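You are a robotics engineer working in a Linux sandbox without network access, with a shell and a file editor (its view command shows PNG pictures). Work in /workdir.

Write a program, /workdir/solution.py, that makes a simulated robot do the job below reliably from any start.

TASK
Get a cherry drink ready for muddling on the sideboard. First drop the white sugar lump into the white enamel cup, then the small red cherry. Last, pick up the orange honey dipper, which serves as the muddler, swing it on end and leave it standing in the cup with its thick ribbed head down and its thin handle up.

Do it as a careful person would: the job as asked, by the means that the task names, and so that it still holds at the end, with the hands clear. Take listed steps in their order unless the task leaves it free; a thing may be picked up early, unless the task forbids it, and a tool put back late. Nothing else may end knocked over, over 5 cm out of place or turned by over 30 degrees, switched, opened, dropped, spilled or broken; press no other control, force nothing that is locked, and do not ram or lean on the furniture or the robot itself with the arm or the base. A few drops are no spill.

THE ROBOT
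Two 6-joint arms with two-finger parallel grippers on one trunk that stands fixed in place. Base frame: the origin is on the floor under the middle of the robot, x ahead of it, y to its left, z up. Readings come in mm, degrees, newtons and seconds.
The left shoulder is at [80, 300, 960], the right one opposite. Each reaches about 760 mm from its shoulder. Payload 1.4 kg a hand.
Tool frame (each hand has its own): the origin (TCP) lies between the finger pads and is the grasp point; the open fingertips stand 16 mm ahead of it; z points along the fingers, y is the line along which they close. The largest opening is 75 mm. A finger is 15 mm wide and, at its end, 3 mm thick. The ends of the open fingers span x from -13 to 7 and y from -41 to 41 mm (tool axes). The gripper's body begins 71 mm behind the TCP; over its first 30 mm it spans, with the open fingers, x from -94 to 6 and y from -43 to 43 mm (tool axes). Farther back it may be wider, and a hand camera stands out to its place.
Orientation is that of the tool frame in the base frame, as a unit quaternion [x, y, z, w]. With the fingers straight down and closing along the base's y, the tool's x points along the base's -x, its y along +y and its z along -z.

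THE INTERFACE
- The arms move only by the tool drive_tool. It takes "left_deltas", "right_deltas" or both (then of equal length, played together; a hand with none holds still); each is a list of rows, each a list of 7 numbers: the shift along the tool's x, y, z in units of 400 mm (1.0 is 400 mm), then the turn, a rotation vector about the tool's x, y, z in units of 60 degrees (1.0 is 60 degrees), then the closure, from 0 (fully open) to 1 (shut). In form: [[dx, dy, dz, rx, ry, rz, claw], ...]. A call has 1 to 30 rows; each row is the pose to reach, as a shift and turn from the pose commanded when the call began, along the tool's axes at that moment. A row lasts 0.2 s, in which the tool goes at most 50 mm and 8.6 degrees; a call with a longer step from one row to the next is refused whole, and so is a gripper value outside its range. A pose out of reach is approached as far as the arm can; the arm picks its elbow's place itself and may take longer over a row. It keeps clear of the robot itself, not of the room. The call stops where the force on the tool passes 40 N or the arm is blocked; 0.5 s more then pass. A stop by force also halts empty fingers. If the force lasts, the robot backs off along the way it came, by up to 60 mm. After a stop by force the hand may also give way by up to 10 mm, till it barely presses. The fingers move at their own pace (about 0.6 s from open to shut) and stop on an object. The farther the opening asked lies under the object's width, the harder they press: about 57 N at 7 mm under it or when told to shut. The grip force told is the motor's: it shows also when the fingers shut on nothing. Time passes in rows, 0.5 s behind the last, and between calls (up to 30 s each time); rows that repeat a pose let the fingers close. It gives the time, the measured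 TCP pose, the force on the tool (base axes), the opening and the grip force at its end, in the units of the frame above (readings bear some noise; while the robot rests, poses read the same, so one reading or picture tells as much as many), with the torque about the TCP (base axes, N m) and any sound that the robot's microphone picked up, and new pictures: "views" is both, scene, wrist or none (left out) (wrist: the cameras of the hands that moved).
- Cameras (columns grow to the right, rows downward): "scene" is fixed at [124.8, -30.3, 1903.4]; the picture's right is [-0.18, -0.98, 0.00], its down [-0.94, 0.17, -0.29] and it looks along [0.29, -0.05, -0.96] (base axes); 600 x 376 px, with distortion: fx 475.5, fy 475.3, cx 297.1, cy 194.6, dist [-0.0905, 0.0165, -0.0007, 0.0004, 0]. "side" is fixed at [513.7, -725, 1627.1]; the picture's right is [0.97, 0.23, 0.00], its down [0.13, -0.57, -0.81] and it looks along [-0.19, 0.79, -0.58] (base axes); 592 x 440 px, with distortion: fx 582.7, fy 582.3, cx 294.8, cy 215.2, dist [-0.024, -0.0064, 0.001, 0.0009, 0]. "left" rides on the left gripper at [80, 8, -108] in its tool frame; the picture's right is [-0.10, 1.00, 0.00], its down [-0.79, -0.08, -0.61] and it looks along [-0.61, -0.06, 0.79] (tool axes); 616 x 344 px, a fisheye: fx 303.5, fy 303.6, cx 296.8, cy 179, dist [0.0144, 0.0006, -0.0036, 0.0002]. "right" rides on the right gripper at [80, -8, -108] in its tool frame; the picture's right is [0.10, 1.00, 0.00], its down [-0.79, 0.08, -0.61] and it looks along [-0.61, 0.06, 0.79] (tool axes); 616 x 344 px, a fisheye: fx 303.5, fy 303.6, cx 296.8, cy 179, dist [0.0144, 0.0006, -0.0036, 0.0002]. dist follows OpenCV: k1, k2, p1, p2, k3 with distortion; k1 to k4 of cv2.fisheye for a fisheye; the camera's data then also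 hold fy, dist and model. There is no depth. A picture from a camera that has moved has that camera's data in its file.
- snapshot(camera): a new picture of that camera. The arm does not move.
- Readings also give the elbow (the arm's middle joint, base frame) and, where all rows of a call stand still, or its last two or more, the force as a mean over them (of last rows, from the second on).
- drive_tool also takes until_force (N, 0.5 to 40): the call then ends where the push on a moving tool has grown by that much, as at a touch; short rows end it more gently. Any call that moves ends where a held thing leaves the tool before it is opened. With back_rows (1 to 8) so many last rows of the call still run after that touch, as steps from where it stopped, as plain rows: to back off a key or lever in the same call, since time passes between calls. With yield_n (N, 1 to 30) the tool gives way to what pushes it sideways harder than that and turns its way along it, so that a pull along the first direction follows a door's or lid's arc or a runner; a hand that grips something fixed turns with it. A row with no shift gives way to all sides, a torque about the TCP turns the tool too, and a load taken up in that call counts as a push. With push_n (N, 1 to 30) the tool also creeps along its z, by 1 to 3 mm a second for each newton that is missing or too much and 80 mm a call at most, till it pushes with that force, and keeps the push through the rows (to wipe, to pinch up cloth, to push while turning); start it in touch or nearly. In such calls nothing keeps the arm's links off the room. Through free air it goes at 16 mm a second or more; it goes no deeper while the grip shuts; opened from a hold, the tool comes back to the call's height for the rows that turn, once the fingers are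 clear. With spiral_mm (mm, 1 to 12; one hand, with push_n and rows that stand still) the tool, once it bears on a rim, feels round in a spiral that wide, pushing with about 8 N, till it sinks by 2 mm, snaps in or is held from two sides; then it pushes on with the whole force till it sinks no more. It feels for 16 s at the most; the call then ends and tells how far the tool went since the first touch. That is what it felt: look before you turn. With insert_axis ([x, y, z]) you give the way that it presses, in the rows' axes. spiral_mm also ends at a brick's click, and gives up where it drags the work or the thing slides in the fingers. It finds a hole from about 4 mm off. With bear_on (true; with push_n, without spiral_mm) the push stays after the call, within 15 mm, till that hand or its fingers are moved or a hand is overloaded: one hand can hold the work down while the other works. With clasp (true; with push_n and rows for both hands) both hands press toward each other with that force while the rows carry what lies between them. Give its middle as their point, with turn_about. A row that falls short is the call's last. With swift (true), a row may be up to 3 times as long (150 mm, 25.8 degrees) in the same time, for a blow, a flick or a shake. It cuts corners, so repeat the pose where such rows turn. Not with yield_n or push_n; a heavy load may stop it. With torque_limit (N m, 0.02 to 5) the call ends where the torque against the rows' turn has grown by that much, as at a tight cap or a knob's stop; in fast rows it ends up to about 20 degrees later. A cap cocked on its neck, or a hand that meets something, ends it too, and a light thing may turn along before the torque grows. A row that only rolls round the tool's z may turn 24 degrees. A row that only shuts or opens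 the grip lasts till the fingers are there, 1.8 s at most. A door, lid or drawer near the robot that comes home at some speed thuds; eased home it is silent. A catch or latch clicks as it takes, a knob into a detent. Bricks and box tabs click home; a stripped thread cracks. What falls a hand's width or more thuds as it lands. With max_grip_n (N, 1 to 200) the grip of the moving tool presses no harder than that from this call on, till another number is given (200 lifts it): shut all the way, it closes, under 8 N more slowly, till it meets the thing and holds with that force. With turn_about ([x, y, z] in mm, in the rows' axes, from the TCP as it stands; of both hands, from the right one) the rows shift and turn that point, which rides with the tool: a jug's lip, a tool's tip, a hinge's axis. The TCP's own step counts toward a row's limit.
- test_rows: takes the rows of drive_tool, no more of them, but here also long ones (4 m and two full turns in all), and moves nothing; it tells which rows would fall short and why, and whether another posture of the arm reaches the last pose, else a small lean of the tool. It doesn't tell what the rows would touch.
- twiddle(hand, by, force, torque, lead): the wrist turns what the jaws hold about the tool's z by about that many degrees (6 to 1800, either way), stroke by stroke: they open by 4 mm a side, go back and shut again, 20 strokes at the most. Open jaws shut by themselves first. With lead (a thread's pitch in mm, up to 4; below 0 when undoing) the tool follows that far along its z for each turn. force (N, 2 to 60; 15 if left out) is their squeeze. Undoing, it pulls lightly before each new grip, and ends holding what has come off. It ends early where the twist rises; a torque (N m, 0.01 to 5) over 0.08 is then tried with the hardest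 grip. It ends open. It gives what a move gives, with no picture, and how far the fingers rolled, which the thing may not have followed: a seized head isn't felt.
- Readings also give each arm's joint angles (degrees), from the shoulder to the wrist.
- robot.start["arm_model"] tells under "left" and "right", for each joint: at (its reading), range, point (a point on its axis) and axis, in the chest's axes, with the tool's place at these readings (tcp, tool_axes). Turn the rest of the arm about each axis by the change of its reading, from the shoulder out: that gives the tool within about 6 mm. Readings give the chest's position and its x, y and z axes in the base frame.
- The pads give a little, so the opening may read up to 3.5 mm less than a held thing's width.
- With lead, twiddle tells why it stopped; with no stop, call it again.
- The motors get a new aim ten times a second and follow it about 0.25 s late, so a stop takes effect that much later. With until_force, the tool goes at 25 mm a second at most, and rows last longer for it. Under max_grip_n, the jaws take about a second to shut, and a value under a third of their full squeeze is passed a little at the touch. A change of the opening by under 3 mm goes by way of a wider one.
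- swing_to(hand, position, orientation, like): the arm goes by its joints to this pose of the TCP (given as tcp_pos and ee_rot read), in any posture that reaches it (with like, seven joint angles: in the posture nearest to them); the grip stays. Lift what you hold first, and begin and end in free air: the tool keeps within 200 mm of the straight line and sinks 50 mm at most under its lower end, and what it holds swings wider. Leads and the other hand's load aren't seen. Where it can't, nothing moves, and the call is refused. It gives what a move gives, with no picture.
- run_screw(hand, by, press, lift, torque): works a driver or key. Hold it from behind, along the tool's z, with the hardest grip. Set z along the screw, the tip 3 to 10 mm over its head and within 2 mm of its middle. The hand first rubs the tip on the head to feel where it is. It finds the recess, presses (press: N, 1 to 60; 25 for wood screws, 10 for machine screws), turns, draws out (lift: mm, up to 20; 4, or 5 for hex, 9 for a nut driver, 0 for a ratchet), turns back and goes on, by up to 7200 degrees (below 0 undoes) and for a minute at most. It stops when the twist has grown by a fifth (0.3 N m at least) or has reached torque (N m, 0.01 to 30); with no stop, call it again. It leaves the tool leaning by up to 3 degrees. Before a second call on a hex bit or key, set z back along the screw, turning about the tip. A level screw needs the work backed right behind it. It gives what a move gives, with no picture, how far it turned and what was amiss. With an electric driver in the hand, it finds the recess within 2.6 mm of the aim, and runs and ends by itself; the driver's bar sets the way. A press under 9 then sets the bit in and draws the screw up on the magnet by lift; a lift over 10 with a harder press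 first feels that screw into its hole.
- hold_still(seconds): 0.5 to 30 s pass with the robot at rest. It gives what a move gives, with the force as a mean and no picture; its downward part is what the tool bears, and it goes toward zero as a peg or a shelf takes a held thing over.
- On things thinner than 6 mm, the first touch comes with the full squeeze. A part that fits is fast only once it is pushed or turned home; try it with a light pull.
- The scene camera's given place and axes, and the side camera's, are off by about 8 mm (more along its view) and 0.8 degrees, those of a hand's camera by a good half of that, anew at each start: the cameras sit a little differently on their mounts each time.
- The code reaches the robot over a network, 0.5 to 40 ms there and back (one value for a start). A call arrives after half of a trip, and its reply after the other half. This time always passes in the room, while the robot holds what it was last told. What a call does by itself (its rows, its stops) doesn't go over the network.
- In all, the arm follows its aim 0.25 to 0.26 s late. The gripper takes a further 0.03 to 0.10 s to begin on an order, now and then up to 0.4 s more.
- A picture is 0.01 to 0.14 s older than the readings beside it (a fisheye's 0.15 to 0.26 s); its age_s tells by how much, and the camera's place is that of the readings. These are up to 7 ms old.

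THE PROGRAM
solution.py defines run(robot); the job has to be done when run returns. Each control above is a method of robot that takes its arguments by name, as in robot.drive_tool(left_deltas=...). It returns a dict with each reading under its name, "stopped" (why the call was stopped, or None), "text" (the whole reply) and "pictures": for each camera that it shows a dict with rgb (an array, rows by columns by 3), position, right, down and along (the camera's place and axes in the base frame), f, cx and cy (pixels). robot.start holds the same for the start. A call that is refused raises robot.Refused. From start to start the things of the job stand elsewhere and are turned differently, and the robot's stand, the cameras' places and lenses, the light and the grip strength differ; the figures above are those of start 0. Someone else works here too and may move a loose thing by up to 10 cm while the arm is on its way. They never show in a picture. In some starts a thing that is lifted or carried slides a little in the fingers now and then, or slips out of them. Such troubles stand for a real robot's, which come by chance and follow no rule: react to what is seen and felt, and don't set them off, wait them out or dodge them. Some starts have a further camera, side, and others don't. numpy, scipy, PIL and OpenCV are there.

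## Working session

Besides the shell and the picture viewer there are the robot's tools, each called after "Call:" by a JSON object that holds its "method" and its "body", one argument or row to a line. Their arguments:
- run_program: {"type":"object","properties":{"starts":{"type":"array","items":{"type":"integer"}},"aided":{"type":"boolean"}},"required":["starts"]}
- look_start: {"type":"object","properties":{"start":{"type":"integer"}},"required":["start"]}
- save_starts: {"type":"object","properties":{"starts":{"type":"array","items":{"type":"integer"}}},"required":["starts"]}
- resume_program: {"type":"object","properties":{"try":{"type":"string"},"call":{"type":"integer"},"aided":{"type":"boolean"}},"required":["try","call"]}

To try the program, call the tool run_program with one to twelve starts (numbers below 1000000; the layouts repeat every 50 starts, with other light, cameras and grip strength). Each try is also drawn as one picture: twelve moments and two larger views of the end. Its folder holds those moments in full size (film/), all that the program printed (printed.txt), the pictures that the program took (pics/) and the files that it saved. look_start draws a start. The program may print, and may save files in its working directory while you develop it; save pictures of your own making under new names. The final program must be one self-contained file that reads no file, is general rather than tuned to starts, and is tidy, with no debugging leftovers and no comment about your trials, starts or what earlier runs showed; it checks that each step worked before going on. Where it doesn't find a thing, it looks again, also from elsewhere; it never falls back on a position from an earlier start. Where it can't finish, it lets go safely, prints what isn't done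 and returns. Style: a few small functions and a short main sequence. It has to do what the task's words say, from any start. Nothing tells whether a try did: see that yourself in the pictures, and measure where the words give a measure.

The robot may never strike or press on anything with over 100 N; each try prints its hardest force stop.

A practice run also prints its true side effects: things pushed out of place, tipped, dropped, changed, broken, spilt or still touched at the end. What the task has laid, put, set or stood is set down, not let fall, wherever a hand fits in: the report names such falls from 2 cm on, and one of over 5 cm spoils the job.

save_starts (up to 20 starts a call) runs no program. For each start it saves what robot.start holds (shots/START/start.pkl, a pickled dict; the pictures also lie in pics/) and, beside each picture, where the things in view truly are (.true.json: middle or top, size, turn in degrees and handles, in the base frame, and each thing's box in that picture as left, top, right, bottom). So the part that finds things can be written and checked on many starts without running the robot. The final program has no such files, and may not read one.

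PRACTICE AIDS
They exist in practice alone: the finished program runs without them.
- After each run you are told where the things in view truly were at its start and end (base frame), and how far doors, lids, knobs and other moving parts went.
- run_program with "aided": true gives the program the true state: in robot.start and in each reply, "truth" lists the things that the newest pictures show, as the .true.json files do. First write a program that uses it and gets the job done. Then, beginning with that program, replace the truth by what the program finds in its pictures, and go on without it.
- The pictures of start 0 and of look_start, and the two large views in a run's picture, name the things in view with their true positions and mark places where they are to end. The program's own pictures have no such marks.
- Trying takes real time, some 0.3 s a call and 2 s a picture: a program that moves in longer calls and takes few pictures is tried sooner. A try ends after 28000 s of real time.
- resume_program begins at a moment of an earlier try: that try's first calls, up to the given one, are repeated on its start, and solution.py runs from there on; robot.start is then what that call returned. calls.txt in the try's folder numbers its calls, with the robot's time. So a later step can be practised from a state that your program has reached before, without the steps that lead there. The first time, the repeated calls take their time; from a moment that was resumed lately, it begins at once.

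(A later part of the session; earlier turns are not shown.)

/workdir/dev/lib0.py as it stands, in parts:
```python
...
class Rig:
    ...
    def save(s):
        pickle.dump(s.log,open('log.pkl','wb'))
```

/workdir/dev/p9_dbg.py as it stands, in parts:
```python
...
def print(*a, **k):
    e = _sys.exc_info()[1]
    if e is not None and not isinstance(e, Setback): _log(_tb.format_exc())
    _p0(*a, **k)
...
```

```bash
cd /workdir; ls runs/043_start601/film runs/043_start601/pics | head -40; python3 -c "
from PIL import Image
im=Image.open('runs/043_start601/film.png'); print(im.size)"
```

```text
runs/043_start601/film:
00_0s.png
01_24s.png
02_43s.png
03_65s.png
04_82s.png
05_95s.png
06_111s.png
07_134s.png
08_167s.png
09_200s.png
10_219s.png
11_250s.png

runs/043_start601/pics:
000_left.json
000_left.png
000_right.json
000_right.png
000_scene.json
000_scene.png
000_side.json
000_side.png
007_left.json
007_left.png
011_left.json
011_left.png
016_right.json
016_right.png
020_right.json
020_right.png
026_scene.json
026_scene.png
028_left.json
028_left.png
030_right.json
030_right.png
037_left.json
037_left.png
042_left.json
(1280, 1000)
```

```bash
cd /workdir; cat dev/p6_job.py
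```

```text
# ---------------------------------------------------------------- the job

def park(cell, hand, watched=None):
    """Take a hand out of the way, to watch a pose or the cup; with a load it stays low over the sideboard."""
    sight = (cell.map.pose(CUP) if watched is None else watched)[:3, 3] - home(hand)
    dip = np.degrees(np.arctan2(-sight[2] - 130, np.linalg.norm(sight[:2]) + 35))
    pose = shift(*home(hand)) @ attitude(np.clip(heading(sight), -55, 55), 68 - dip) @ WRIST_TO_TCP
    if cell.holds(hand):
        pose = viewpoint(hand, np.array([cell.front + 150, 220 * SIDE[hand], TABLE]), -25 * SIDE[hand])
    if separation(cell.pose(hand), pose) > 16:
        cell.opening[hand] = 75 * (not cell.holds(hand))
        cell.travel(hand, pose)


def viewpoint(hand, point, swing=0, tilt=25, aside=0):
    """A pose from which a hand's camera sees a point on the sideboard."""
    bearing, back = heading(point - arm_base(hand)) + swing, 25 + tilt + max(beyond_span(point) - 40, 0)
    pose = shift(*point[:2], 1005) @ turn("z", bearing) @ shift(-back, aside) @ attitude(0, tilt)
    return within_reach(hand, pose)


def calibrate(cell, hand):
    """Find how a hand's camera sits, from its fingertips against the wall."""
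    offsets, cell.opening[hand] = [], 75
    for yaw, z in ((15, 1050), (30, 1070), (0, 1080), (40, 1100), (20, 1120)):
        cell.travel(hand, shift(430, 230 * SIDE[hand], z) @ attitude(-yaw * SIDE[hand], 58))
        tips = (FINGERTIP + [0, cell.width(hand) / 2, 0]) * [[1, 1, 1], [1, -1, 1]]
        offset = fingertip_offset(cell.view(hand)[0], apply(cell.pose(hand), tips))
        if offset is not None:
            offsets.append(offset @ cell.pose(hand)[:3, :3])
            if any(np.linalg.norm(offsets[-1] - other) < 1.5 for other in offsets[:-1]):
                break
    cell.camera_offset[hand] = offsets[-1] if offsets else np.zeros(3)


def bring_in(cell, hand):
    """Let the other hand watch, and let the map learn this arm's errors from a few viewpoints."""
    park(cell, OTHER[hand])
    if hand not in cell.learnt:
        middle = np.mean([cell.map.pose(name)[:3, 3] for name in cell.map.resting] or [(550, 0, TABLE)], axis=0)
        for swing, tilt in ((0, 30), (-35, 10), (35, 20)):
            cell.travel(hand, viewpoint(hand, middle, swing * SIDE[hand], tilt) @ shift(z=-20))
            cell.look(hand)
            cell.edges.append(front_edge(cell.views[hand]))
        cell.front = np.clip(np.median(cell.edges), WORK_AREA[0, 0], cell.map.pose(CUP)[0, 3] - 20)
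        cell.learnt.add(hand)
        for name in SHAPES:
            if cell.map.pose(name)[0, 3] < cell.front - 25:
                cell.forget(name)


def look_at(cell, point):
    hand = HANDS[int(point[1] < 0)]
    bring_in(cell, hand)
    cell.travel(hand, viewpoint(hand, point, tilt=10, aside=65 * SIDE[hand] * cell.holds(hand)))
    return cell.look(hand)


def is_found(cell, name, confirmed):
    """Whether a thing has been found. What only one picture has shown is checked from close by."""
    place = cell.map.pose(name)[:3, 3]
    if name not in confirmed | cell.missing and name not in look_at(cell, place):
        cell.forget(name)
    return name not in cell.missing


def search(cell, name, everywhere=True):
    """Make sure that a thing is on the map, looking for it from more and more places."""
    if name not in cell.missing:
        return True
    for hand in HANDS:
        park(cell, hand)
    if is_found(cell, name, cell.look("scene", *HANDS)):
        return True
    spots = ((130, 200), (330, 220), (330, 20), (130, 20))
    places = [(cell.front + x, y * side, TABLE) for side in (1, -1) for x, y in spots]
    return everywhere and any(is_found(cell, name, look_at(cell, place)) for place in np.array(places))


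def followed(cell, name, grip):
    """A grip, shifted along with the thing since it was planned."""
    pose = cell.map.pose(name)
    slip = (pose - grip.thing)[:3] @ [0, 0, grip.site.along, 1]
    turned = abs(length_axis(name, pose) @ length_axis(name, grip.thing)) < 0.96
    if name in cell.missing or np.linalg.norm(slip) > 15 or turned:
        raise Setback(f"the {name} is not where it was")
    goal = shift(*slip) @ grip.pose
    if np.isinf(approach(grip.hand, obstacles(cell, name), goal, grip.site.opening)):
        raise Setback(f"the way to the {name} is no longer clear")
    return grip._replace(pose=goal, thing=pose)


def take_hold(cell, name):
    """Come down on a thing while keeping it in sight, and close the fingers."""
    bring_in(cell, choose_grip(cell, name).hand)
    plan = choose_grip(cell, name)
    hand, site = plan.hand, plan.site
    bring_in(cell, hand)
    cell.tried.append(plan)
    cell.opening[hand] = site.opening
    cell.travel(hand, raised(hand, plan.pose, HOVER))
    confirmed = cell.look("scene", hand)
    if name not in confirmed:
        confirmed = cell.look(OTHER[hand])
    for height in (48, 20, 8):
        cell.reach(hand, raised(hand, followed(cell, name, plan).pose, height), 3 + height / 12)
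        confirmed |= cell.look(hand)
        if name not in confirmed:
            cell.missing.add(name)
    grip = followed(cell, name, plan)
    cell.reach(hand, grip.pose, 2)
    cell.set_opening(hand, 0, max_grip_n=site.force)
    return grip


def pick_up(cell, name):
    grip = take_hold(cell, name)
    if not cell.grips(grip.hand, grip.site):
        raise Setback(f"the fingers missed the {name}")
    cell.load = Load(grip.hand, name, np.linalg.inv(grip.pose) @ grip.thing, grip)
    del cell.map.resting[name]
    cell.in_cup.pop(name, None)
    cell.rise(grip.hand)


def make_way(cell, name):
    """Take a closer look at a thing that no hand can get at and, if that helps, slide the cup a little aside."""
    look_at(cell, cell.map.pose(name)[:3, 3])
    if cell.missing & {name, CUP} or np.isfinite(best_grip(cell, name).cost):
        return None
    if name != DIPPER and beyond_span(cell.map.pose(name)[:3, 3]) > 10:
        cell.too_far = name
        near = persist(draw_nearer, cell, name)
        cell.too_far = None
        return None if near else False
    if cell.cup_home is None:
        cell.cup_home = cell.map.pose(CUP)
    place = best_cup_place(cell, name)
    if place is None:
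        return False
    grip = take_hold(cell, CUP)
    cell.reach(grip.hand, shift(*place - grip.thing[:3, 3]) @ cell.pose(grip.hand), 4, 5)
    cell.relax(grip.hand)
    cell.set_opening(grip.hand, grip.site.opening)
    cell.map.put(CUP, shift(*place), 8)
    cell.rise(grip.hand)
    return None


def unload(cell, on_purpose):
    """Note that the load has left the fingers; near the cup, it may have gone in."""
    hand, name, held, _ = cell.load
    if np.linalg.norm((cell.pose(hand) @ held - cell.map.pose(CUP))[:2, 3]) < (30 if on_purpose else 120):
        cell.in_cup[name] = on_purpose
    cell.load = None
    cell.forget(name)


def let_go(cell, opening):
    hand = cell.load.hand
    unload(cell, True)
    cell.set_opening(hand, opening)


def carry_to_place(cell):
    """Take the load over a handier place or, failing that, its old one. Gives the hand's pose and the load's there."""
    hand, name, _, grip = cell.load
    for _ in range(3):
        held, (cost, goal) = cell.load.pose, best_place(cell)
        if np.isinf(cost):
            break
        park(cell, OTHER[hand], shift(z=30) @ goal)
        cell.travel(hand, raised(hand, goal, HOVER))
        cell.look("scene", *HANDS)
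        clear = np.isfinite(approach(hand, obstacles(cell, name), goal, grip.site.opening))
        if clear and separation(held, cell.load.pose) < 25:
            return goal, goal @ held
    cell.travel(hand, raised(hand, grip.pose, HOVER))
    return grip.pose, grip.thing


def set_down(cell):
    hand, name, _, grip = cell.load
    goal, rest = carry_to_place(cell)
    for height in (45, 22):
        cell.reach(hand, within_reach(hand, shift(z=height) @ goal), 6)
    cell.lower(hand, shift(z=-3) @ goal)
    let_go(cell, grip.site.opening)
    cell.map.put(name, rest, 10)
    cell.rise(hand)


def sight_cup(cell, tilt):
    hand, cup = cell.load.hand, cell.map.pose(CUP)[:3, 3]
    bring_in(cell, hand)
    cell.travel(hand, viewpoint(hand, cup, tilt=tilt, aside=-65 * np.sign(cup[1])))
    check_cup(cell, cup, "scene")
    return cell.map.pose(CUP)[:3, 3]


def check_cup(cell, place, *cameras):
    confirmed = cell.look(*cameras, cell.load.hand, OTHER[cell.load.hand])
    if CUP not in confirmed or np.linalg.norm(cell.map.pose(CUP)[:3, 3] - place) > 15:
        cell.missing.add(CUP)
        raise Setback("the cup is not where it was")


def drop_in(cell):
    hand, cup = cell.load.hand, sight_cup(cell, 25)
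    opening = cell.width(hand) + 10
    cost, goal = best_drop(cell, hand, cell.load.name, opening)
    if np.isinf(cost):
        return set_down(cell)
    cell.travel(hand, over_rim(goal))
    cell.reach(hand, over_rim(goal), 6)
    check_cup(cell, cup)
    goal = shift(*cell.map.pose(CUP)[:3, 3] - cup) @ goal
    cell.reach(hand, over_rim(goal), 4)
    cell.reach(hand, goal, 4, 10)
    let_go(cell, opening)
    cell.reach(hand, over_rim(goal), 12, 10)


def stand_in(cell):
    hand, cup = cell.load.hand, sight_cup(cell, 35)
    for attempt in range(5):
        (cost,), (goal,) = best_stands(cell, hand, cell.load.pose[None])
        if np.isinf(cost):
            return set_down(cell)
        gate = over_floor(cell, hand, goal, RIM + 16 - FLOOR)
        if attempt and separation(cell.pose(hand), gate) < 12:
            break
        cell.travel(hand, gate)
        cell.reach(hand, gate, 5)
        check_cup(cell, cup)
    else:
        raise Setback("the honey dipper does not stay put in the fingers")
    cell.reach(hand, gate, 4)
    beside = shift(*-14 * cell.cherry_side) @ goal
    cell.reach(hand, over_floor(cell, hand, goal, 44), 7, 10)
    cell.reach(hand, over_floor(cell, hand, beside, 36), 5, 6)
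    cell.lower(hand, over_floor(cell, hand, beside, 0))
    let_go(cell, 50)
    cell.follow(hand, line(cell.pose(hand), within_reach(hand, shift(z=35) @ cell.pose(hand) @ shift(z=-45)), 10))


def rake(cell):
    """Lay the head of the dipper behind the far thing, and draw it a stroke nearer."""
    (hand, _, held, _), name, thing = cell.load, cell.too_far, cell.map.pose(cell.too_far)
    (cost,), (goal,) = best_rakes(cell, hand, held[None])
    if np.isinf(cost):
        return set_down(cell)
    park(cell, OTHER[hand], thing)
    cell.travel(hand, goal)
    cell.reach(hand, within_reach(hand, shift(z=35) @ goal), 6)
    cell.look("scene", *HANDS)
    moved = (cell.map.pose(name) - thing)[:3, 3]
    if np.linalg.norm(moved) > 15 or separation(held, cell.load.pose) > 15:
        raise Setback(f"the honey dipper is not over the {name}")
    cell.lower(hand, shift(*moved - 3 * UP) @ goal)
    start, way = cell.pose(hand), raking_way(hand, goal @ held)
    for distance in np.linspace(0, STROKE, 5)[1:]:
        cell.follow(hand, line(cell.pose(hand), shift(*distance * way - UP) @ start, 4))
    cell.forget(name)


def draw_nearer(cell, name):
    """Take a far thing one stage nearer, with the dipper as a rake. Gives True once it is near enough."""
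    if not search(cell, name):
        return False
    if beyond_span(cell.map.pose(name)[:3, 3]) < 0:
        return True
    if not cell.load:
        if not search(cell, DIPPER):
            return False
        pick_up(cell, DIPPER)
    return rake(cell) if on_end(DIPPER, cell.load.grip.thing) else set_down(cell)


def is_in_cup(cell, name):
    """Check that what went down at the cup lies nowhere else, and that the dipper's handle shows above it."""
    if name not in cell.in_cup or search(cell, name, everywhere=not cell.in_cup[name]):
        return False
    if CUP in cell.missing:
        raise Setback("the cup is not where it was")
    if name == DIPPER:
        for hand in HANDS:
            park(cell, hand)
        above = [apply(cell.map.pose(CUP), ABOVE_CUP)]
        if any((orange_within(cell.view(hand)[0], above) > 0).sum() < 10 for hand in HANDS):
            return False
    cell.missing.discard(name)
    return True


def recover(cell):
    """See what is still held, and lift the hands clear."""
    if cell.load:
        cell.call("hold_still", seconds=1.5)
        if not cell.grips(cell.load.hand, cell.load.grip.site):
            unload(cell, False)
    for hand in HANDS:
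        if cell.opening[hand] == 0 and not cell.holds(hand):
            cell.set_opening(hand, cell.width(hand) + 15)
        cell.rise(hand)


def persist(step, cell, *arguments):
    """Repeat a step, each time from a safe state, until it tells whether it has succeeded."""
    for _ in range(20):
        try:
            recover(cell)
            outcome = step(cell, *arguments)
            if outcome is not None:
                return outcome
        except (Setback, ValueError) as setback:
            print(f"Trying again: {setback}.")
    return False


def get_ready(cell):
    for hand in HANDS:
        calibrate(cell, hand)
    return True


def put_in_cup(cell, name):
    """Take a thing one stage nearer to the cup. Gives True once it is in, False if it cannot be done."""
    if not search(cell, CUP):
        return False
    if is_in_cup(cell, name):
        return True
    if not cell.load:
        if not search(cell, name):
            return False
        if np.isinf(best_grip(cell, name).cost):
            return make_way(cell, name)
        pick_up(cell, name)
    if cell.load.name != name or not cell.load.grip.direct:
        set_down(cell)
    elif name == DIPPER:
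        stand_in(cell)
    else:
        drop_in(cell)
    return None


def stand_back(cell):
    """Set down whatever is still held, and take the hands away."""
    if cell.load:
        set_down(cell)
    for hand in HANDS:
        park(cell, hand)
    return True


def run(robot):
    cell = Cell(robot)
    persist(get_ready, cell)
    for name in (SUGAR, CHERRY, DIPPER):
        if not persist(put_in_cup, cell, name):
            print(f"Not done: the {name} is not in the cup.")
            break
    persist(stand_back, cell)
```

```bash
cd /workdir; python3 -c "
from PIL import Image, ImageDraw
ids=[649,619,601,602,603,604,606,607,608,610,611,612]
W=Image.new('RGB',(1280,4*330),'white')
im=Image.open('runs/043_start601/film.png').convert('RGB'); im.save('dev/a.jpg',quality=85)
"
```

```text
(no output)
```

View /workdir/dev/a.jpg

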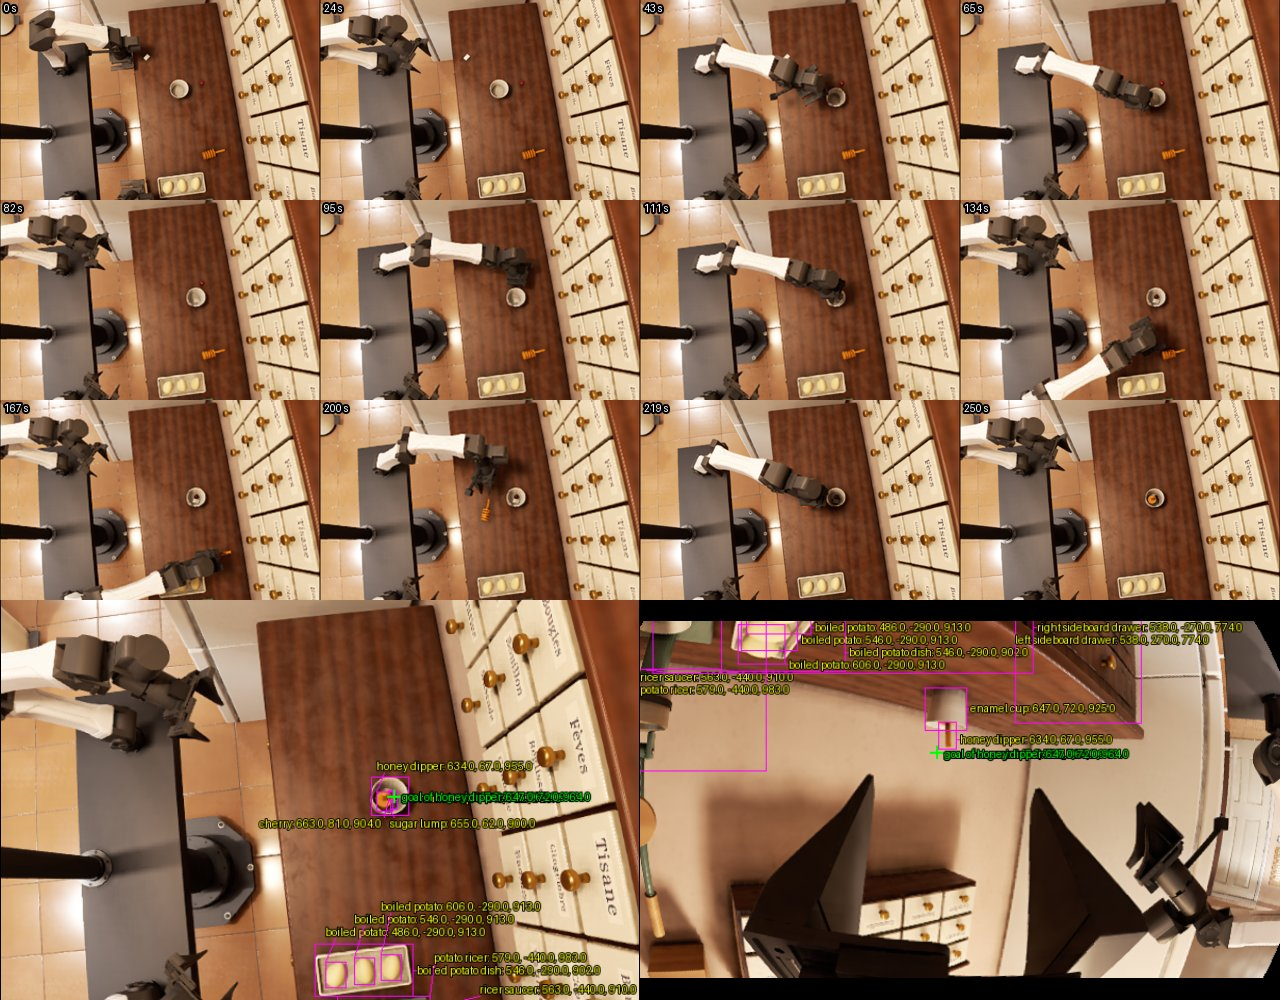

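```bash
cd /workdir; cat > dev/endm.py <<'E'
import sys,glob,json,os,re
import numpy as np, cv2
from PIL import Image, ImageDraw
run=sys.argv[1]
dirs=sorted(glob.glob(f'runs/{run}_start*'))
tiles=[]
for d in dirs:
    row=[]
    for cam in ('left','right'):
        f=sorted(glob.glob(f'{d}/pics/*_{cam}.png'))[-1]
        im=np.array(Image.open(f).convert('RGB'))
        hsv=cv2.cvtColor(im,cv2.COLOR_RGB2HSV)
        # cup is looked at near the picture's middle/top
        t=Image.fromarray(im[0:200,200:400]).rotate(180).resize((300,300),Image.LANCZOS)
        ImageDraw.Draw(t).text((3,3),d.split('start')[1]+' '+os.path.basename(f),fill='cyan')
        row.append(t)
    tiles+=row
n=6
W=Image.new('RGB',(300*n,300*((len(tiles)+n-1)//n)))
for i,t in enumerate(tiles): W.paste(t,(300*(i%n),300*(i//n)))
W.save('dev/a.jpg',quality=88)
E
python3 dev/endm.py 043
```

```text
(no output)
```

View /workdir/dev/a.jpg

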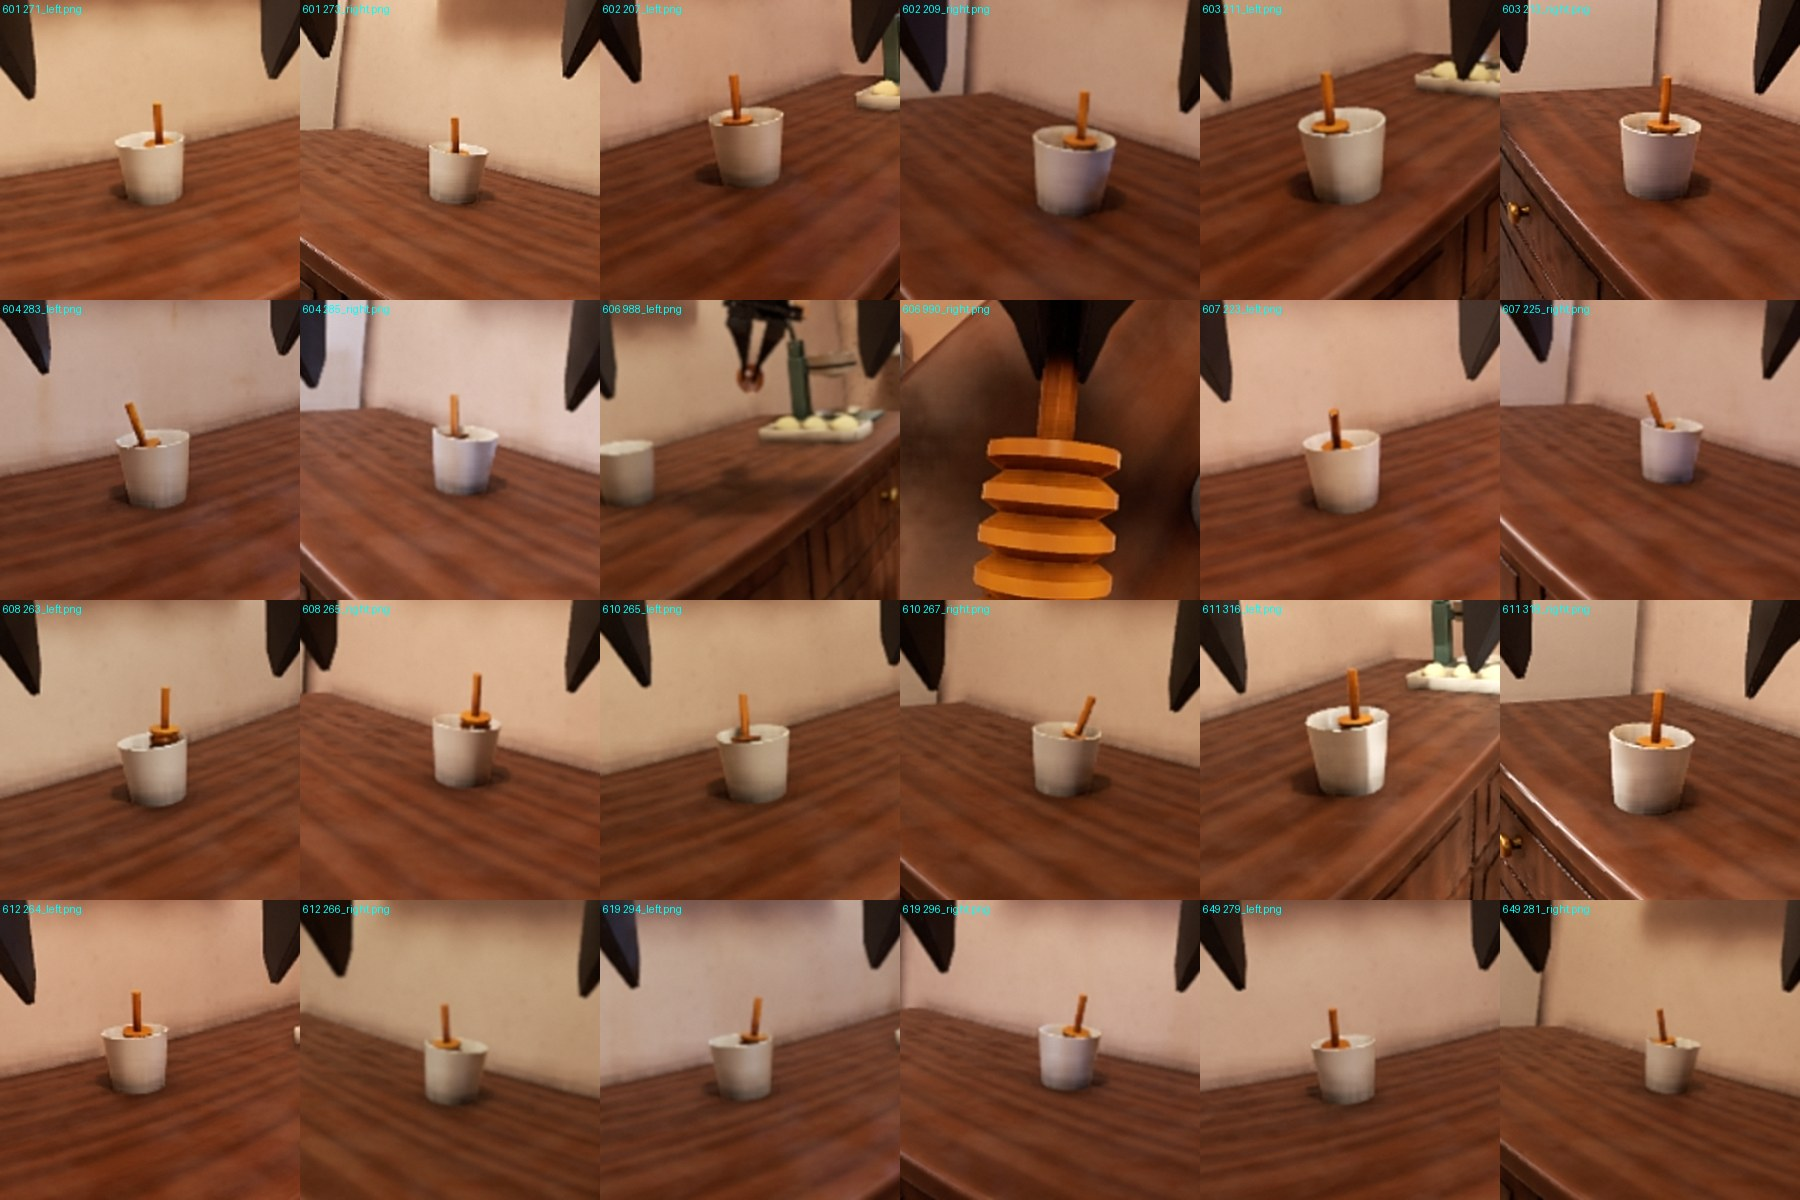

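```bash
cd /workdir; cat dev/p5_plan.py; cat dev/p9_dbg.py
```

```text
# ---------------------------------------------------------------- planning

HOVER = 92.0  # the height from which a hand comes down on a thing
SPAN = 670.0  # from an arm's base, as far as a hand grips with ease
STROKE = 70.0  # of the dipper as a rake
DETOUR = 8.0  # the cost of setting a thing down on its way and gripping it anew, the first time
PAD_TIP, PAD_AXIS = np.array([0.5, 0, 16]), np.array([0.375, 0, 0.927])  # the middle line of the wedge-shaped pads

# Where a thing is gripped, and how: `skews` are the angles that the pads may make with its length.
Site = namedtuple("Site", "along width opening depth skews force cost", defaults=[0])
HANDLE_END = Site(along=61, width=9.4, opening=28, depth=8, skews=(0, 0), force=70)
SITES = {
    SUGAR: [Site(along=0, width=22, opening=52, depth=0, skews=(0, 90), force=14)],
    CHERRY: [Site(along=0, width=22, opening=50, depth=4, skews=(0, 90), force=12)],
    CUP: [Site(along=0, width=3, opening=32, depth=14, skews=(0, 90), force=15)],
    DIPPER: [HANDLE_END,
             Site(along=0, width=31, opening=60, depth=7, skews=(0, 40), force=40),
             Site(along=-14, width=31, opening=60, depth=7, skews=(0, 40), force=40, cost=1),
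             Site(along=0, width=52, opening=75, depth=-12, skews=(70, 90), force=40, cost=2)],  # on the head's faces
}
Grip = namedtuple("Grip", "cost hand site pose thing direct")  # the poses of the hand and of the thing it takes


def separation(start, end):
    """How far two poses are apart, a degree counting as a millimetre."""
    change = difference(start, end)
    return max(np.linalg.norm(change[:3]), np.linalg.norm(change[3:]))


def beyond_span(point):
    return min(np.linalg.norm((point - arm_base(hand))[:2]) for hand in HANDS) - SPAN


def line(start, end, step):
    change = difference(start, end)
    count = int(min(max(np.linalg.norm(change[:3]) / step, np.linalg.norm(change[3:]) / 5), 29)) + 1
    return [nudged(start, change * (i + 1) / count) for i in range(count)]


def within_reach(hand, poses):
    """The poses, with the fingers swung forward and drawn toward the arm's base as far as it takes."""
    for _ in range(60):
        base, _, elbow, pitch = np.moveaxis(joints_for(hand, poses)[..., :4], -1, 0)
        stretched, awkward = elbow < 22, (elbow < 22) | (pitch > 94)
        if not awkward.any():
            break
        swung = turn("z", base) @ turn("y", -1.0 * awkward) @ turn("z", -base) @ poses
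        poses = placed(swung, poses[..., :3, 3] - 2 * stretched[..., None] * turn("z", base)[..., :3, 0])
    return poses


def drawn_in(hand, poses):
    """The poses, those at full stretch a few millimetres nearer to the arm's base."""
    base, _, elbow = joints_for(hand, poses)[:, :3].T
    return placed(poses, poses[:, :3, 3] - np.clip(10 - elbow / 2, 0, 6)[:, None] * turn("z", base)[:, :3, 0])


def lifted(hand, poses, points, height):
    """The nearest poses within reach that have these points of the tool above a height."""
    for _ in range(3):
        lack = height - apply(poses, points)[..., 2].min(-1)
        poses = within_reach(hand, shift(z=np.maximum(lack, 0)) @ poses)
    return poses


def arc(hand, start, goal, points, height):
    """The way from pose to pose by the joints, with these points of the tool kept above a height."""
    poses = pose_at(hand, np.linspace(joints_for(hand, start), joints_for(hand, goal), 200))
    poses, path = lifted(hand, poses, points, height), [start]
    for pose in poses:
        change = difference(path[-1], pose)
        if np.linalg.norm(change[:3]) > 28 or np.linalg.norm(change[3:]) > 5.5:
            path += line(path[-1], pose, 40) if len(path) == 1 else [pose]
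    return path[1:] + [poses[-1]]


def raised(hand, poses, height):
    """The poses drawn back by a height, midway between straight up and the way the fingers came."""
    across = poses[..., :3, 1]
    away = UP - across * across[..., 2:] - poses[..., :3, 2]
    return within_reach(hand, placed(poses, poses[..., :3, 3] + away * height / away[..., 2:]))


def strain(hand, poses):
    """How near the poses bring an arm to its limits: 0 is at ease, infinite is beyond them."""
    joints = joints_for(hand, poses)
    room = np.minimum(joints - JOINT_RANGE[0], JOINT_RANGE[1] - joints).min(-1)
    wrists, idle = apply(poses, [[-44, 0, -166]])[..., 0, :2], home(OTHER[hand])[:2]
    cramped = np.linalg.norm(poses[..., :2, 3] - arm_base(hand)[:2], axis=-1) < 240
    cramped |= np.linalg.norm(poses[..., :2, 3] - idle, axis=-1) < 240
    cramped |= np.linalg.norm(wrists - idle * [1.3, 0.8], axis=-1) < 215
    return np.where((room > 0) & ~cramped, (np.maximum(26 - room, 0) / 16) ** 2 + np.maximum(7 - room, 0), np.inf)


def cup_gap(cell, points, hollow=True):
    """How far points are from the cup's wall or, if it does not count as hollow, from all of it."""
    x, y, z = np.moveaxis(points - cell.map.pose(CUP)[:3, 3], -1, 0)
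    out = np.hypot(x, y) - np.interp(z, (-35, 35), (31, 38.5))
    return np.hypot(out if hollow else np.maximum(out, 0), np.maximum(z - 35, 0))


def surroundings(cell, besides):
    """Points on the clutter and on the things that rest on the sideboard, but for the cup and one more thing."""
    things = [apply(cell.map.pose(name), SURFACES[name]) for name in cell.map.resting if name not in (besides, CUP)]
    return np.vstack([cell.clutter(), *things])


def obstacles(cell, besides, *more):
    """A function that tells how far points are from the surroundings of a thing and from the cup."""
    tree = cKDTree(np.vstack([surroundings(cell, besides), *more]))

    def gaps(points):
        return np.minimum(tree.query(points, distance_upper_bound=20)[0], cup_gap(cell, points, besides == CUP))

    return gaps


def crowding(gaps, poses, points, comfort=20):
    """How near these points of the tool come to the obstacles, and how far they stick out beside the robot."""
    points = apply(poses, points)
    gap = gaps(points).min(-1)
    outside = (abs(points[..., 1]) * (points[..., 0] > 180)).max(-1) - 340
    cost = (3 * np.maximum(comfort - gap, 0) / comfort) ** 2 + np.maximum(outside, 0) / 15
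    return np.where((gap > 4) & (points[..., 2].min(-1) > TABLE - 3), cost, np.inf)


def approach(hand, gaps, poses, opening):
    """How crowded the way down to these poses is."""
    points = np.vstack(hand_parts(hand, opening))
    way = [poses] + [raised(hand, poses, height) for height in (20, 45, 70, HOVER)]
    return np.max([crowding(gaps, above, points) for above in way], axis=0) + strain(hand, way[-1]) / 10


def cheapest(costs, more_cost, limit=np.inf):
    """The least total cost under a limit, and its index; the costly part is only worked out where it can matter."""
    best, order = (limit, 0), np.argsort(costs)
    for batch in np.split(order, range(60, len(order), 60)):
        if not len(batch) or costs[batch[0]] >= best[0]:
            break
        totals = costs[batch] + more_cost(batch)
        best = min(best, (totals.min(), batch[totals.argmin()]))
    return best


def length_axis(name, pose):
    return pose[:3, 2] if name == DIPPER else pose[:3, 1 if abs(pose[2, 1]) < 0.7 else 0]


def footing(name, pose):
    """The level frame at a thing's middle, with x along its length if it lies."""
    return shift(*pose[:3, 3]) @ turn("z", 0 if on_end(name, pose) else heading(length_axis(name, pose)))


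def grips(hand, name, site, pose):
    """Ways to grip a resting thing, in its level frame, and how awkward they are."""
    yaws = np.arange(0, 360, 10 if name == DIPPER else 15)
    if name == CUP:  # one finger on either side of its wall
        yaw, tilt, side = grid(yaws, np.arange(10, 67, 4), (-1, 1))
        wall = turn("z", yaw) @ shift((tilt - 22) / 3, 37 * side, 35 - site.depth)
        return wall @ attitude(0, tilt, -6 * side) @ shift(*-PAD_TIP), ((tilt - 22) / 20) ** 2
    if on_end(name, pose):
        yaw, tilt, bank = grid(yaws, np.arange(40, 93, 4), [0])
        poses, costs, beyond = shift(z=site.along), ((tilt - 75) / 45) ** 2, 6
    else:
        skews, around_axis = abs(wrapped(yaws, 180)), name == DIPPER and site.skews[0] == 0
        banks = np.arange(-40, 41, 5) if around_axis else np.arange(-16, 17, 8)
        yaw, tilt, bank = grid(yaws[skews == np.clip(skews, *site.skews)], np.r_[-32:52:4, 52:59:2], banks)
        poses, costs = shift(site.along), ((tilt - 15) / 45) ** 2 + (bank / (25 if around_axis else 8)) ** 2 + site.cost
        costs += ((wrapped(yaw, 90) / 20) ** 2 + 0.3 * (abs(wrapped(yaw, 180)) > 45)) * (name != CHERRY)
        beyond = np.maximum(tilt - 30, 0) / 4 * (name != DIPPER)  # slanted pads only cover what lies behind their tips
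    poses = poses @ turn("z", yaw) @ shift(beyond) @ attitude(0, tilt, bank) @ shift(*-PAD_TIP)
    points = np.vstack(hand_parts(hand, site.opening))
    heights, sink = apply(poses, points)[..., 2] + pose[2, 3] - TABLE - 1, np.maximum(-poses[:, 2, :3] @ PAD_AXIS, 0.01)
    deepest, safe = [(heights - doubt * np.linalg.norm(points - PAD_TIP, axis=1)).min(1) / sink for doubt in (0, 0.035)]
    depth = np.minimum(np.maximum(safe, np.minimum(deepest, site.depth - 1)), site.depth + 6)
    costs += (np.maximum(site.depth - safe, 0) / 3) ** 2
    fits = depth > site.depth - 5
    return (poses @ shift(*np.outer(PAD_AXIS, depth)))[fits], costs[fits]


def over_rim(poses):
    return shift(z=RIM + 30 - poses[..., 2, 3]) @ poses


def best_drop(cell, hand, name, opening):
    """The cost and the pose for letting go as deep in the cup as the fingers fit, the cherry beside the sugar."""
    cup = cell.map.pose(CUP)[:3, 3]
    yaws = heading(cup - arm_base(hand)) + np.arange(-30, 31, 15)
    yaw, tilt, far, z = grid(yaws, np.arange(10, 86, 5), (-7, 0, 6, 12), np.arange(916, 978, 6))
    poses = shift(*cup[:2], z) @ turn("z", yaw) @ shift(far) @ attitude(0, tilt) @ shift(*4 * PAD_AXIS - PAD_TIP)
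    points = np.vstack(hand_parts(hand, opening))
    costs = (z - 916) / 8 + abs(far - (12 if name == SUGAR else -7)) / 5
    costs += strain(hand, poses) + strain(hand, over_rim(poses)) / 2
    cost, best = cheapest(costs, lambda batch: crowding(partial(cup_gap, cell), poses[batch], points, 14))
    return cost, poses[best]


def over_floor(cell, hand, poses, height):
    """Poses that stand the dipper in the cup, raised by a height. At a far cup, it leans toward the arm."""
    cup = cell.map.pose(CUP)[:3, 3]
    foot = shift(*cup[:2], FLOOR) @ turn("z", heading(cup - arm_base(hand)))
    lean = np.clip((beyond_span(cup) - 45 + height / 5) / 2, 0, 28)
    return shift(z=height + lean / 4) @ foot @ turn("y", -lean) @ np.linalg.inv(foot) @ poses


def best_stands(cell, hand, held):
    """For poses of the dipper in a hand, the costs and the hand's poses for standing it in the cup."""
    stand = shift(*cell.map.pose(CUP)[:2, 3], FLOOR + HEAD)
    poses = stand @ turn("z", np.arange(0, 360, 8)) @ np.linalg.inv(held)[:, None]
    costs = sum(strain(hand, over_floor(cell, hand, poses, height)) for height in (0, RIM + 12 - FLOOR)) / 2
    costs, poses = costs.min(1), poses[np.arange(len(held)), costs.argmin(1)]
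    points = np.vstack(hand_parts(hand, 16))
    return costs + crowding(partial(cup_gap, cell), over_floor(cell, hand, poses, 0), points), poses


def raking_way(hand, dippers):
    """The level direction, square to the dipper, in which its head draws a thing toward an arm."""
    way = unit(np.cross(dippers[..., :3, 2], UP) + 1e-9)
    return way * np.sign((way * (arm_base(hand) - dippers[..., :3, 3])).sum(-1, keepdims=True))


def best_rakes(cell, hand, held):
    """For poses of the dipper in a hand, the costs and the hand's poses for laying its head behind a far thing."""
    thing, points = cell.map.pose(cell.too_far)[:3, 3], np.vstack(hand_parts(hand, 16))
    yaw, tilt, roll = grid(np.arange(-30, 31, 15), np.arange(60, 89, 4), np.r_[-80:-49:10, 50:81:10])
    hands = shift(*thing) @ attitude(heading(thing - arm_base(hand)) + yaw, tilt) @ turn("z", roll)
    dippers = hands @ held[:, None]
    way, blade = raking_way(hand, dippers), apply(dippers, [[0, 0, -10]])[..., 0, :]
    moves = thing - 36 * way - blade
    moves[..., 2] = TABLE + 2 - apply(dippers, SHAPES[DIPPER][0])[..., 2].min(-1)
    poses, room = placed(hands, thing + moves), apply(hands, points)[..., 2].min(-1) + moves[..., 2] - TABLE
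    costs = (blade + moves - TABLE - 18)[..., 2] / 4 + (np.maximum(14 - room, 0) / 5) ** 2 + strain(hand, poses) / 4
    costs += (wrapped(heading(way) - heading(arm_base(hand) - thing)) / 14) ** 2
    best = np.arange(len(held)), costs.argmin(1)
    ends = placed(poses[best], poses[best][:, :3, 3] + STROKE * way[best])
    gaps = obstacles(cell, DIPPER)
    return costs[best] / 4 + np.maximum(crowding(gaps, poses[best], points), crowding(gaps, ends, points)), poses[best]


def ways_to_cup(cell, hand, name, site, pose):
    """The grips in a resting thing's level frame, their costs, and the cost of going on to the cup with each."""
    poses, costs = grips(hand, name, site, pose)
    if name in (SUGAR, CHERRY):
        onward = best_drop(cell, hand, name, 32)[0] / 3
    elif site == HANDLE_END:
        held = np.linalg.inv(footing(name, pose) @ poses) @ pose
        best_uses = best_rakes if cell.too_far and on_end(name, pose) else best_stands
        uses = [best_uses(cell, hand, turn("y", slip) @ held)[0] for slip in (0, -7, 7)]
        onward = np.minimum(np.max(uses, axis=0), uses[0] + 6)
    else:
        onward = np.inf
    return poses, costs, np.broadcast_to(onward, costs.shape)


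def best_grip(cell, name):
    """The best grip: one that goes on to the cup, or else one to set the thing down in a handier place."""
    pose, options = cell.map.pose(name), []
    detour = DETOUR * (1 + sum(not tried.direct for tried in cell.tried if tried.site in SITES[name]))
    for site in SITES[name][:1 if on_end(name, pose) else None]:
        head = [apply(pose, SHAPES[DIPPER][0])] if site == HANDLE_END else []
        gaps = obstacles(cell, name, *head)
        for hand in HANDS:
            poses, costs, onward = ways_to_cup(cell, hand, name, site, pose)
            poses = drawn_in(hand, footing(name, pose) @ poses)
            costs += strain(hand, poses) + np.minimum(onward, detour)
            for tried in cell.tried:
                costs += 3 * (tried.hand == hand) * (abs(poses - tried.pose) < [0.3, 0.3, 0.3, 15]).all((1, 2))
            cost, best = cheapest(costs, lambda batch: approach(hand, gaps, poses[batch], site.opening))
            options.append(Grip(cost, hand, site, poses[best], pose, onward[best] < detour))
    return min(options, key=lambda option: option.cost)


def choose_grip(cell, name):
    grip = best_grip(cell, name)
    if np.isinf(grip.cost):
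        raise Setback(f"no hand can get at the {name}")
    return grip


def best_cup_place(cell, name):
    """The place for the cup, close to its own, that best clears the way to a thing, if any does."""
    imagined, options = copy(cell), []
    imagined.map = deepcopy(cell.map)
    for place in apply(cell.cup_home, rings((36, 0))[::2]):
        imagined.map.put(CUP, shift(*place), 1)
        if place[0] > cell.front + 50 and (cup_gap(imagined, surroundings(cell, CUP), hollow=False) > 6).all():
            options.append((best_grip(imagined, name).cost, place))
    cost, place = min(options, key=lambda option: option[0], default=(np.inf, None))
    return place if np.isfinite(cost) else None


def hindrance(cell, places):
    """How much the dipper, set down at these places, would be in the way to the things that go in before it."""
    lanes = [cell.map.pose(name)[:2, 3] - [60, 0] for name in (SUGAR, CHERRY) if name in cell.map.resting]
    return sum(np.maximum(140 - np.linalg.norm(places[:, :2, 3] - lane, axis=1), 0) / 5 for lane in lanes)


def handy_places(cell, rest):
    """The cost and the hand's pose for setting the load down in this posture, so that a hand can take it on."""
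    hand, name, held, grip = cell.load
    site, gaps = SITES[name][0], obstacles(cell, name)
    x, y, yaw = grid(cell.front + np.arange(60, 211, 25), np.arange(-210, 211, 30), np.arange(0, 360, 15))
    places = shift(x, y, rest[2, 3]) @ turn("z", yaw)
    poses = places @ np.linalg.inv(footing(name, rest)) @ rest @ np.linalg.inv(held)
    fall = max(TABLE - apply(poses[0], np.vstack(hand_parts(hand, grip.site.opening)))[:, 2].min(), 0)
    poses = shift(z=fall) @ poses  # a load that has slid in the fingers may not come all the way down
    costs = strain(hand, poses) + np.maximum(cell.front + 135 - x, 0) / 40 + (fall / 8) ** 2
    costs += hindrance(cell, places) * (name == DIPPER)
    near = np.flatnonzero(np.isfinite(costs))
    costs[near] += crowding(gaps, places[near], SURFACES[CUP][::9] * [2, 1, 0] + [20, 0, 0])
    costs[near] += approach(hand, gaps, poses[near], grip.site.opening)
    best = min(zip(costs + 12 + x / 50, range(len(x))))  # if no hand can take it on from anywhere, merely nearer
    for taker in HANDS:
        takes, take_costs, onward = ways_to_cup(cell, taker, name, site, rest)
        few = np.argsort(take_costs + onward)[:100]
        takes = (places[near, None] @ takes[few]).reshape(-1, 4, 4)
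        totals = (costs[near, None] + (take_costs + onward)[few]).ravel() + strain(taker, takes)
        cost, pair = cheapest(totals, lambda batch: approach(taker, gaps, takes[batch], site.opening), best[0])
        if cost < best[0]:
            best = cost, near[pair // len(few)]
    return best[0] - 25 * bool(cell.too_far and on_end(name, rest)), poses[best[1]]


def best_place(cell):
    """The cost and the hand's pose for setting its load down: as it lay or, where that is handier, on end."""
    rests = [cell.load.grip.thing] + [shift(z=TABLE + HEAD)] * (cell.load.grip.site == HANDLE_END)
    return min((handy_places(cell, rest) for rest in rests), key=lambda option: option[0])


# ======== development only
import pickle as _pickle, sys as _sys, traceback as _tb, time as _time
_L, _V, _PIC = [], [], [0]
_NM = {'sugar lump': SUGAR, 'cherry': CHERRY, 'enamel cup': CUP, 'honey dipper': DIPPER}
_TRUTH, _PREV = {}, {}
def _log(*a): _L.append(' '.join(str(x) for x in a))
def _r(v, n=1): return '(' + ' '.join('%.*f' % (n, x) for x in np.ravel(v)) + ')'
def _stack():
    f, out = _sys._getframe(2), []
    while f and len(out) < 6:
        if f.f_code.co_name not in ('drive', 'follow', 'w', 'run', '_run', 'put_in_cup', 'persist', '<genexpr>', 'view', 'call', '<module>'): out.append(f.f_code.co_name)
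        if f.f_code.co_name == 'run': break
        f = f.f_back
    return '<'.join(out[:3])
class _Robot:
    def __init__(s, r): s.r, s.start, s.Refused, s.n = r, r.start, r.Refused, 0
    def __getattr__(s, k):
        def call(**kw):
            o = getattr(s.r, k)(**kw); s.n += 1; _PIC[0] = s.n
            for t in o.get('truth') or []:
                if t['name'] in _NM: _TRUTH[_NM[t['name']]] = t
            return o
        return call
def _wrap(owner, name, after):
    f = getattr(owner, name) if owner else globals()[name]
    def w(*a, **k):
        o = f(*a, **k); after(o, *a, **k); return o
    setattr(owner, name, w) if owner else globals().__setitem__(name, w)
def _drive(o, c, h, path, **k):
    P = c.pose(h); low = apply(P, c.carried(h))[:, 2].min() - TABLE
    _log('#%d t%.0f' % (_PIC[0], c.state['time_s']), _stack(), h[0], 'n%d' % len(path), 'at', _r(P[:3, 3], 0), 'err', _r(difference(path[-1], P)), 'lead', _r(difference(c.read(h), pose_at(h, c.aim[h]))[:3], 0), 'el%.0f' % c.joints(h)[2], 'low %.1f' % low, 'F', _r(c.state[h + '_ft_force'], 0), 'w', c.width(h), c.state[h + '_grasp_force'], k or '', 'STOP ' + o[8:90] if o else '')
    if separation(path[-1], P) > 16 and not o: _log('   SHORT', [l for l in c.state['text'].split('\n') if not l.startswith(('left_', 'right_', 'chest', 'time_s'))][:3], _r(joints_for(h, P), 0), _r(joints_for(h, path[-1]), 0), c.state[h + '_joint angles'])
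_wrap(Cell, 'drive', _drive)
def _view(o, c, cam, **k):
    o[0].k = len(_V)
    _V.append(dict(n=_PIC[0], cam=cam, where=_stack(), picture=c.state['pictures'][cam], pose=o[0].pose.copy(), hidden=o[0].hidden.copy(), truth=dict(_TRUTH), seen=[],
                   map={n: c.map.pose(n) for n in c.map.resting}, tool={h: c.pose(h) for h in HANDS}, width={h: c.width(h) for h in HANDS}, load=tuple(c.load)[:3] if c.load else None))
    _log('#%d view%d' % (_PIC[0], len(_V) - 1), cam, _stack(), 'T:' + ' '.join(n[:3] + _r(t['centre'] + [t['tilt'], t['foot_top_z'][0]], 0) for n, t in _TRUTH.items() if _PREV.get(n) != t['centre']))
    _PREV.update({n: t['centre'] for n, t in _TRUTH.items()})
_wrap(Cell, 'view', _view)
_s0 = Map.sighted
def _sighted(m, name, seen, view, cp):
    e = -1
    if name in m.resting:
        C = cp(m.x); ray = C[:3, :3] @ view.pose[:3, :3].T @ (seen.pose[:3, 3] - view.pose[:3, 3]); e = np.linalg.norm(np.cross(unit(ray), m.pose(name)[:3, 3] - C[:3, 3]))
    o = _s0(m, name, seen, view, cp); _V[view.k]['seen'].append((name, np.linalg.inv(view.pose) @ seen.pose, seen.support))
    _L[-1] += ' | %s%s e%.1f s%.2f%s' % (_V[view.k]['cam'][0].upper(), name[:3], e, seen.support, '' if o else ' NEW%s' % _r(m.pose(name)[:2, 3], 0)); return o
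Map.sighted = _sighted
_wrap(Cell, 'look', lambda o, c, *a: c.missing and _log('   MISSING', c.missing))
_wrap(None, 'choose_grip', lambda g, c, n: _log('PLAN', n, g.hand, 'direct' if g.direct else 'relay', g.site.along, g.site.width, 'cost %.1f tilt %.0f bank %.0f' % (g.cost, np.degrees(np.arctan2(-g.pose[2, 0], -g.pose[2, 2])), np.degrees(np.arcsin(g.pose[2, 1]))), _r(joints_for(g.hand, g.pose), 0)))
_wrap(None, 'calibrate', lambda o, c, h: _log('CAL', h, _r(c.camera_offset[h]), _r(c.map.x[Map.SLOTS[h]])))
_wrap(None, 'front_edge', lambda o, v: _log('FRONT', o))
_wrap(None, 'cherry_side', lambda o, *a: _L.append(_L.pop() + ' side' + _r(o)))
def _mh(o, views, tool, held):
    for tag, H in (('was', held), ('fit', o)):
        _L[-1] += ' | HELD %s ang %.1f grip%s foot%s' % (tag, np.degrees(np.arctan2(-H[2, 2], -H[0, 2])), _r(apply(H, [[0, 0, 61]]), 0), _r(apply(tool @ H, [[0, 0, -26]]) - _V[-1]['map'].get(CUP, np.eye(4))[:3, 3] * [1, 1, 0], 0))
    for d in _V[-2:]: d['load'] = (d['load'][0], DIPPER, o)
_wrap(None, 'match_held', _mh)
_p0 = print
def print(*a, **k):
    e = _sys.exc_info()[1]
    if e is not None and not isinstance(e, Setback): _log(_tb.format_exc())
    _p0(*a, **k)
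_i0 = Setback.__init__
Setback.__init__ = lambda s, *a: (_log('SETBACK', *a), _i0(s, *a))[1]
def _init(o, c, r):
    if r.start['time_s'] > 0 and CUP in _TRUTH:
        for n in (SUGAR, CHERRY):
            if n not in _TRUTH or np.linalg.norm(np.subtract(_TRUTH[n]['centre'], _TRUTH[CUP]['centre'])[:2]) < 30: c.in_cup[n] = True
_wrap(Cell, '__init__', _init)
_run = run
def run(robot):
    t0 = _time.process_time()
    if robot.start['time_s'] > 0: _TRUTH.update({_NM[t['name']]: t for t in robot.snapshot(camera='scene').get('truth') or [] if t['name'] in _NM})
    try: _run(_Robot(robot))
    except Exception:
        _log(_tb.format_exc()); print(_tb.format_exc()[-700:])
    finally:
        _log('CPU %.0f' % (_time.process_time() - t0))
        open('log.txt', 'w').write('\n'.join(_L) + '\n'); [_pickle.dump(_V[i:i + 30], open('views%02d.pkl' % (i // 30), 'wb')) for i in range(0, len(_V), 30)]
```

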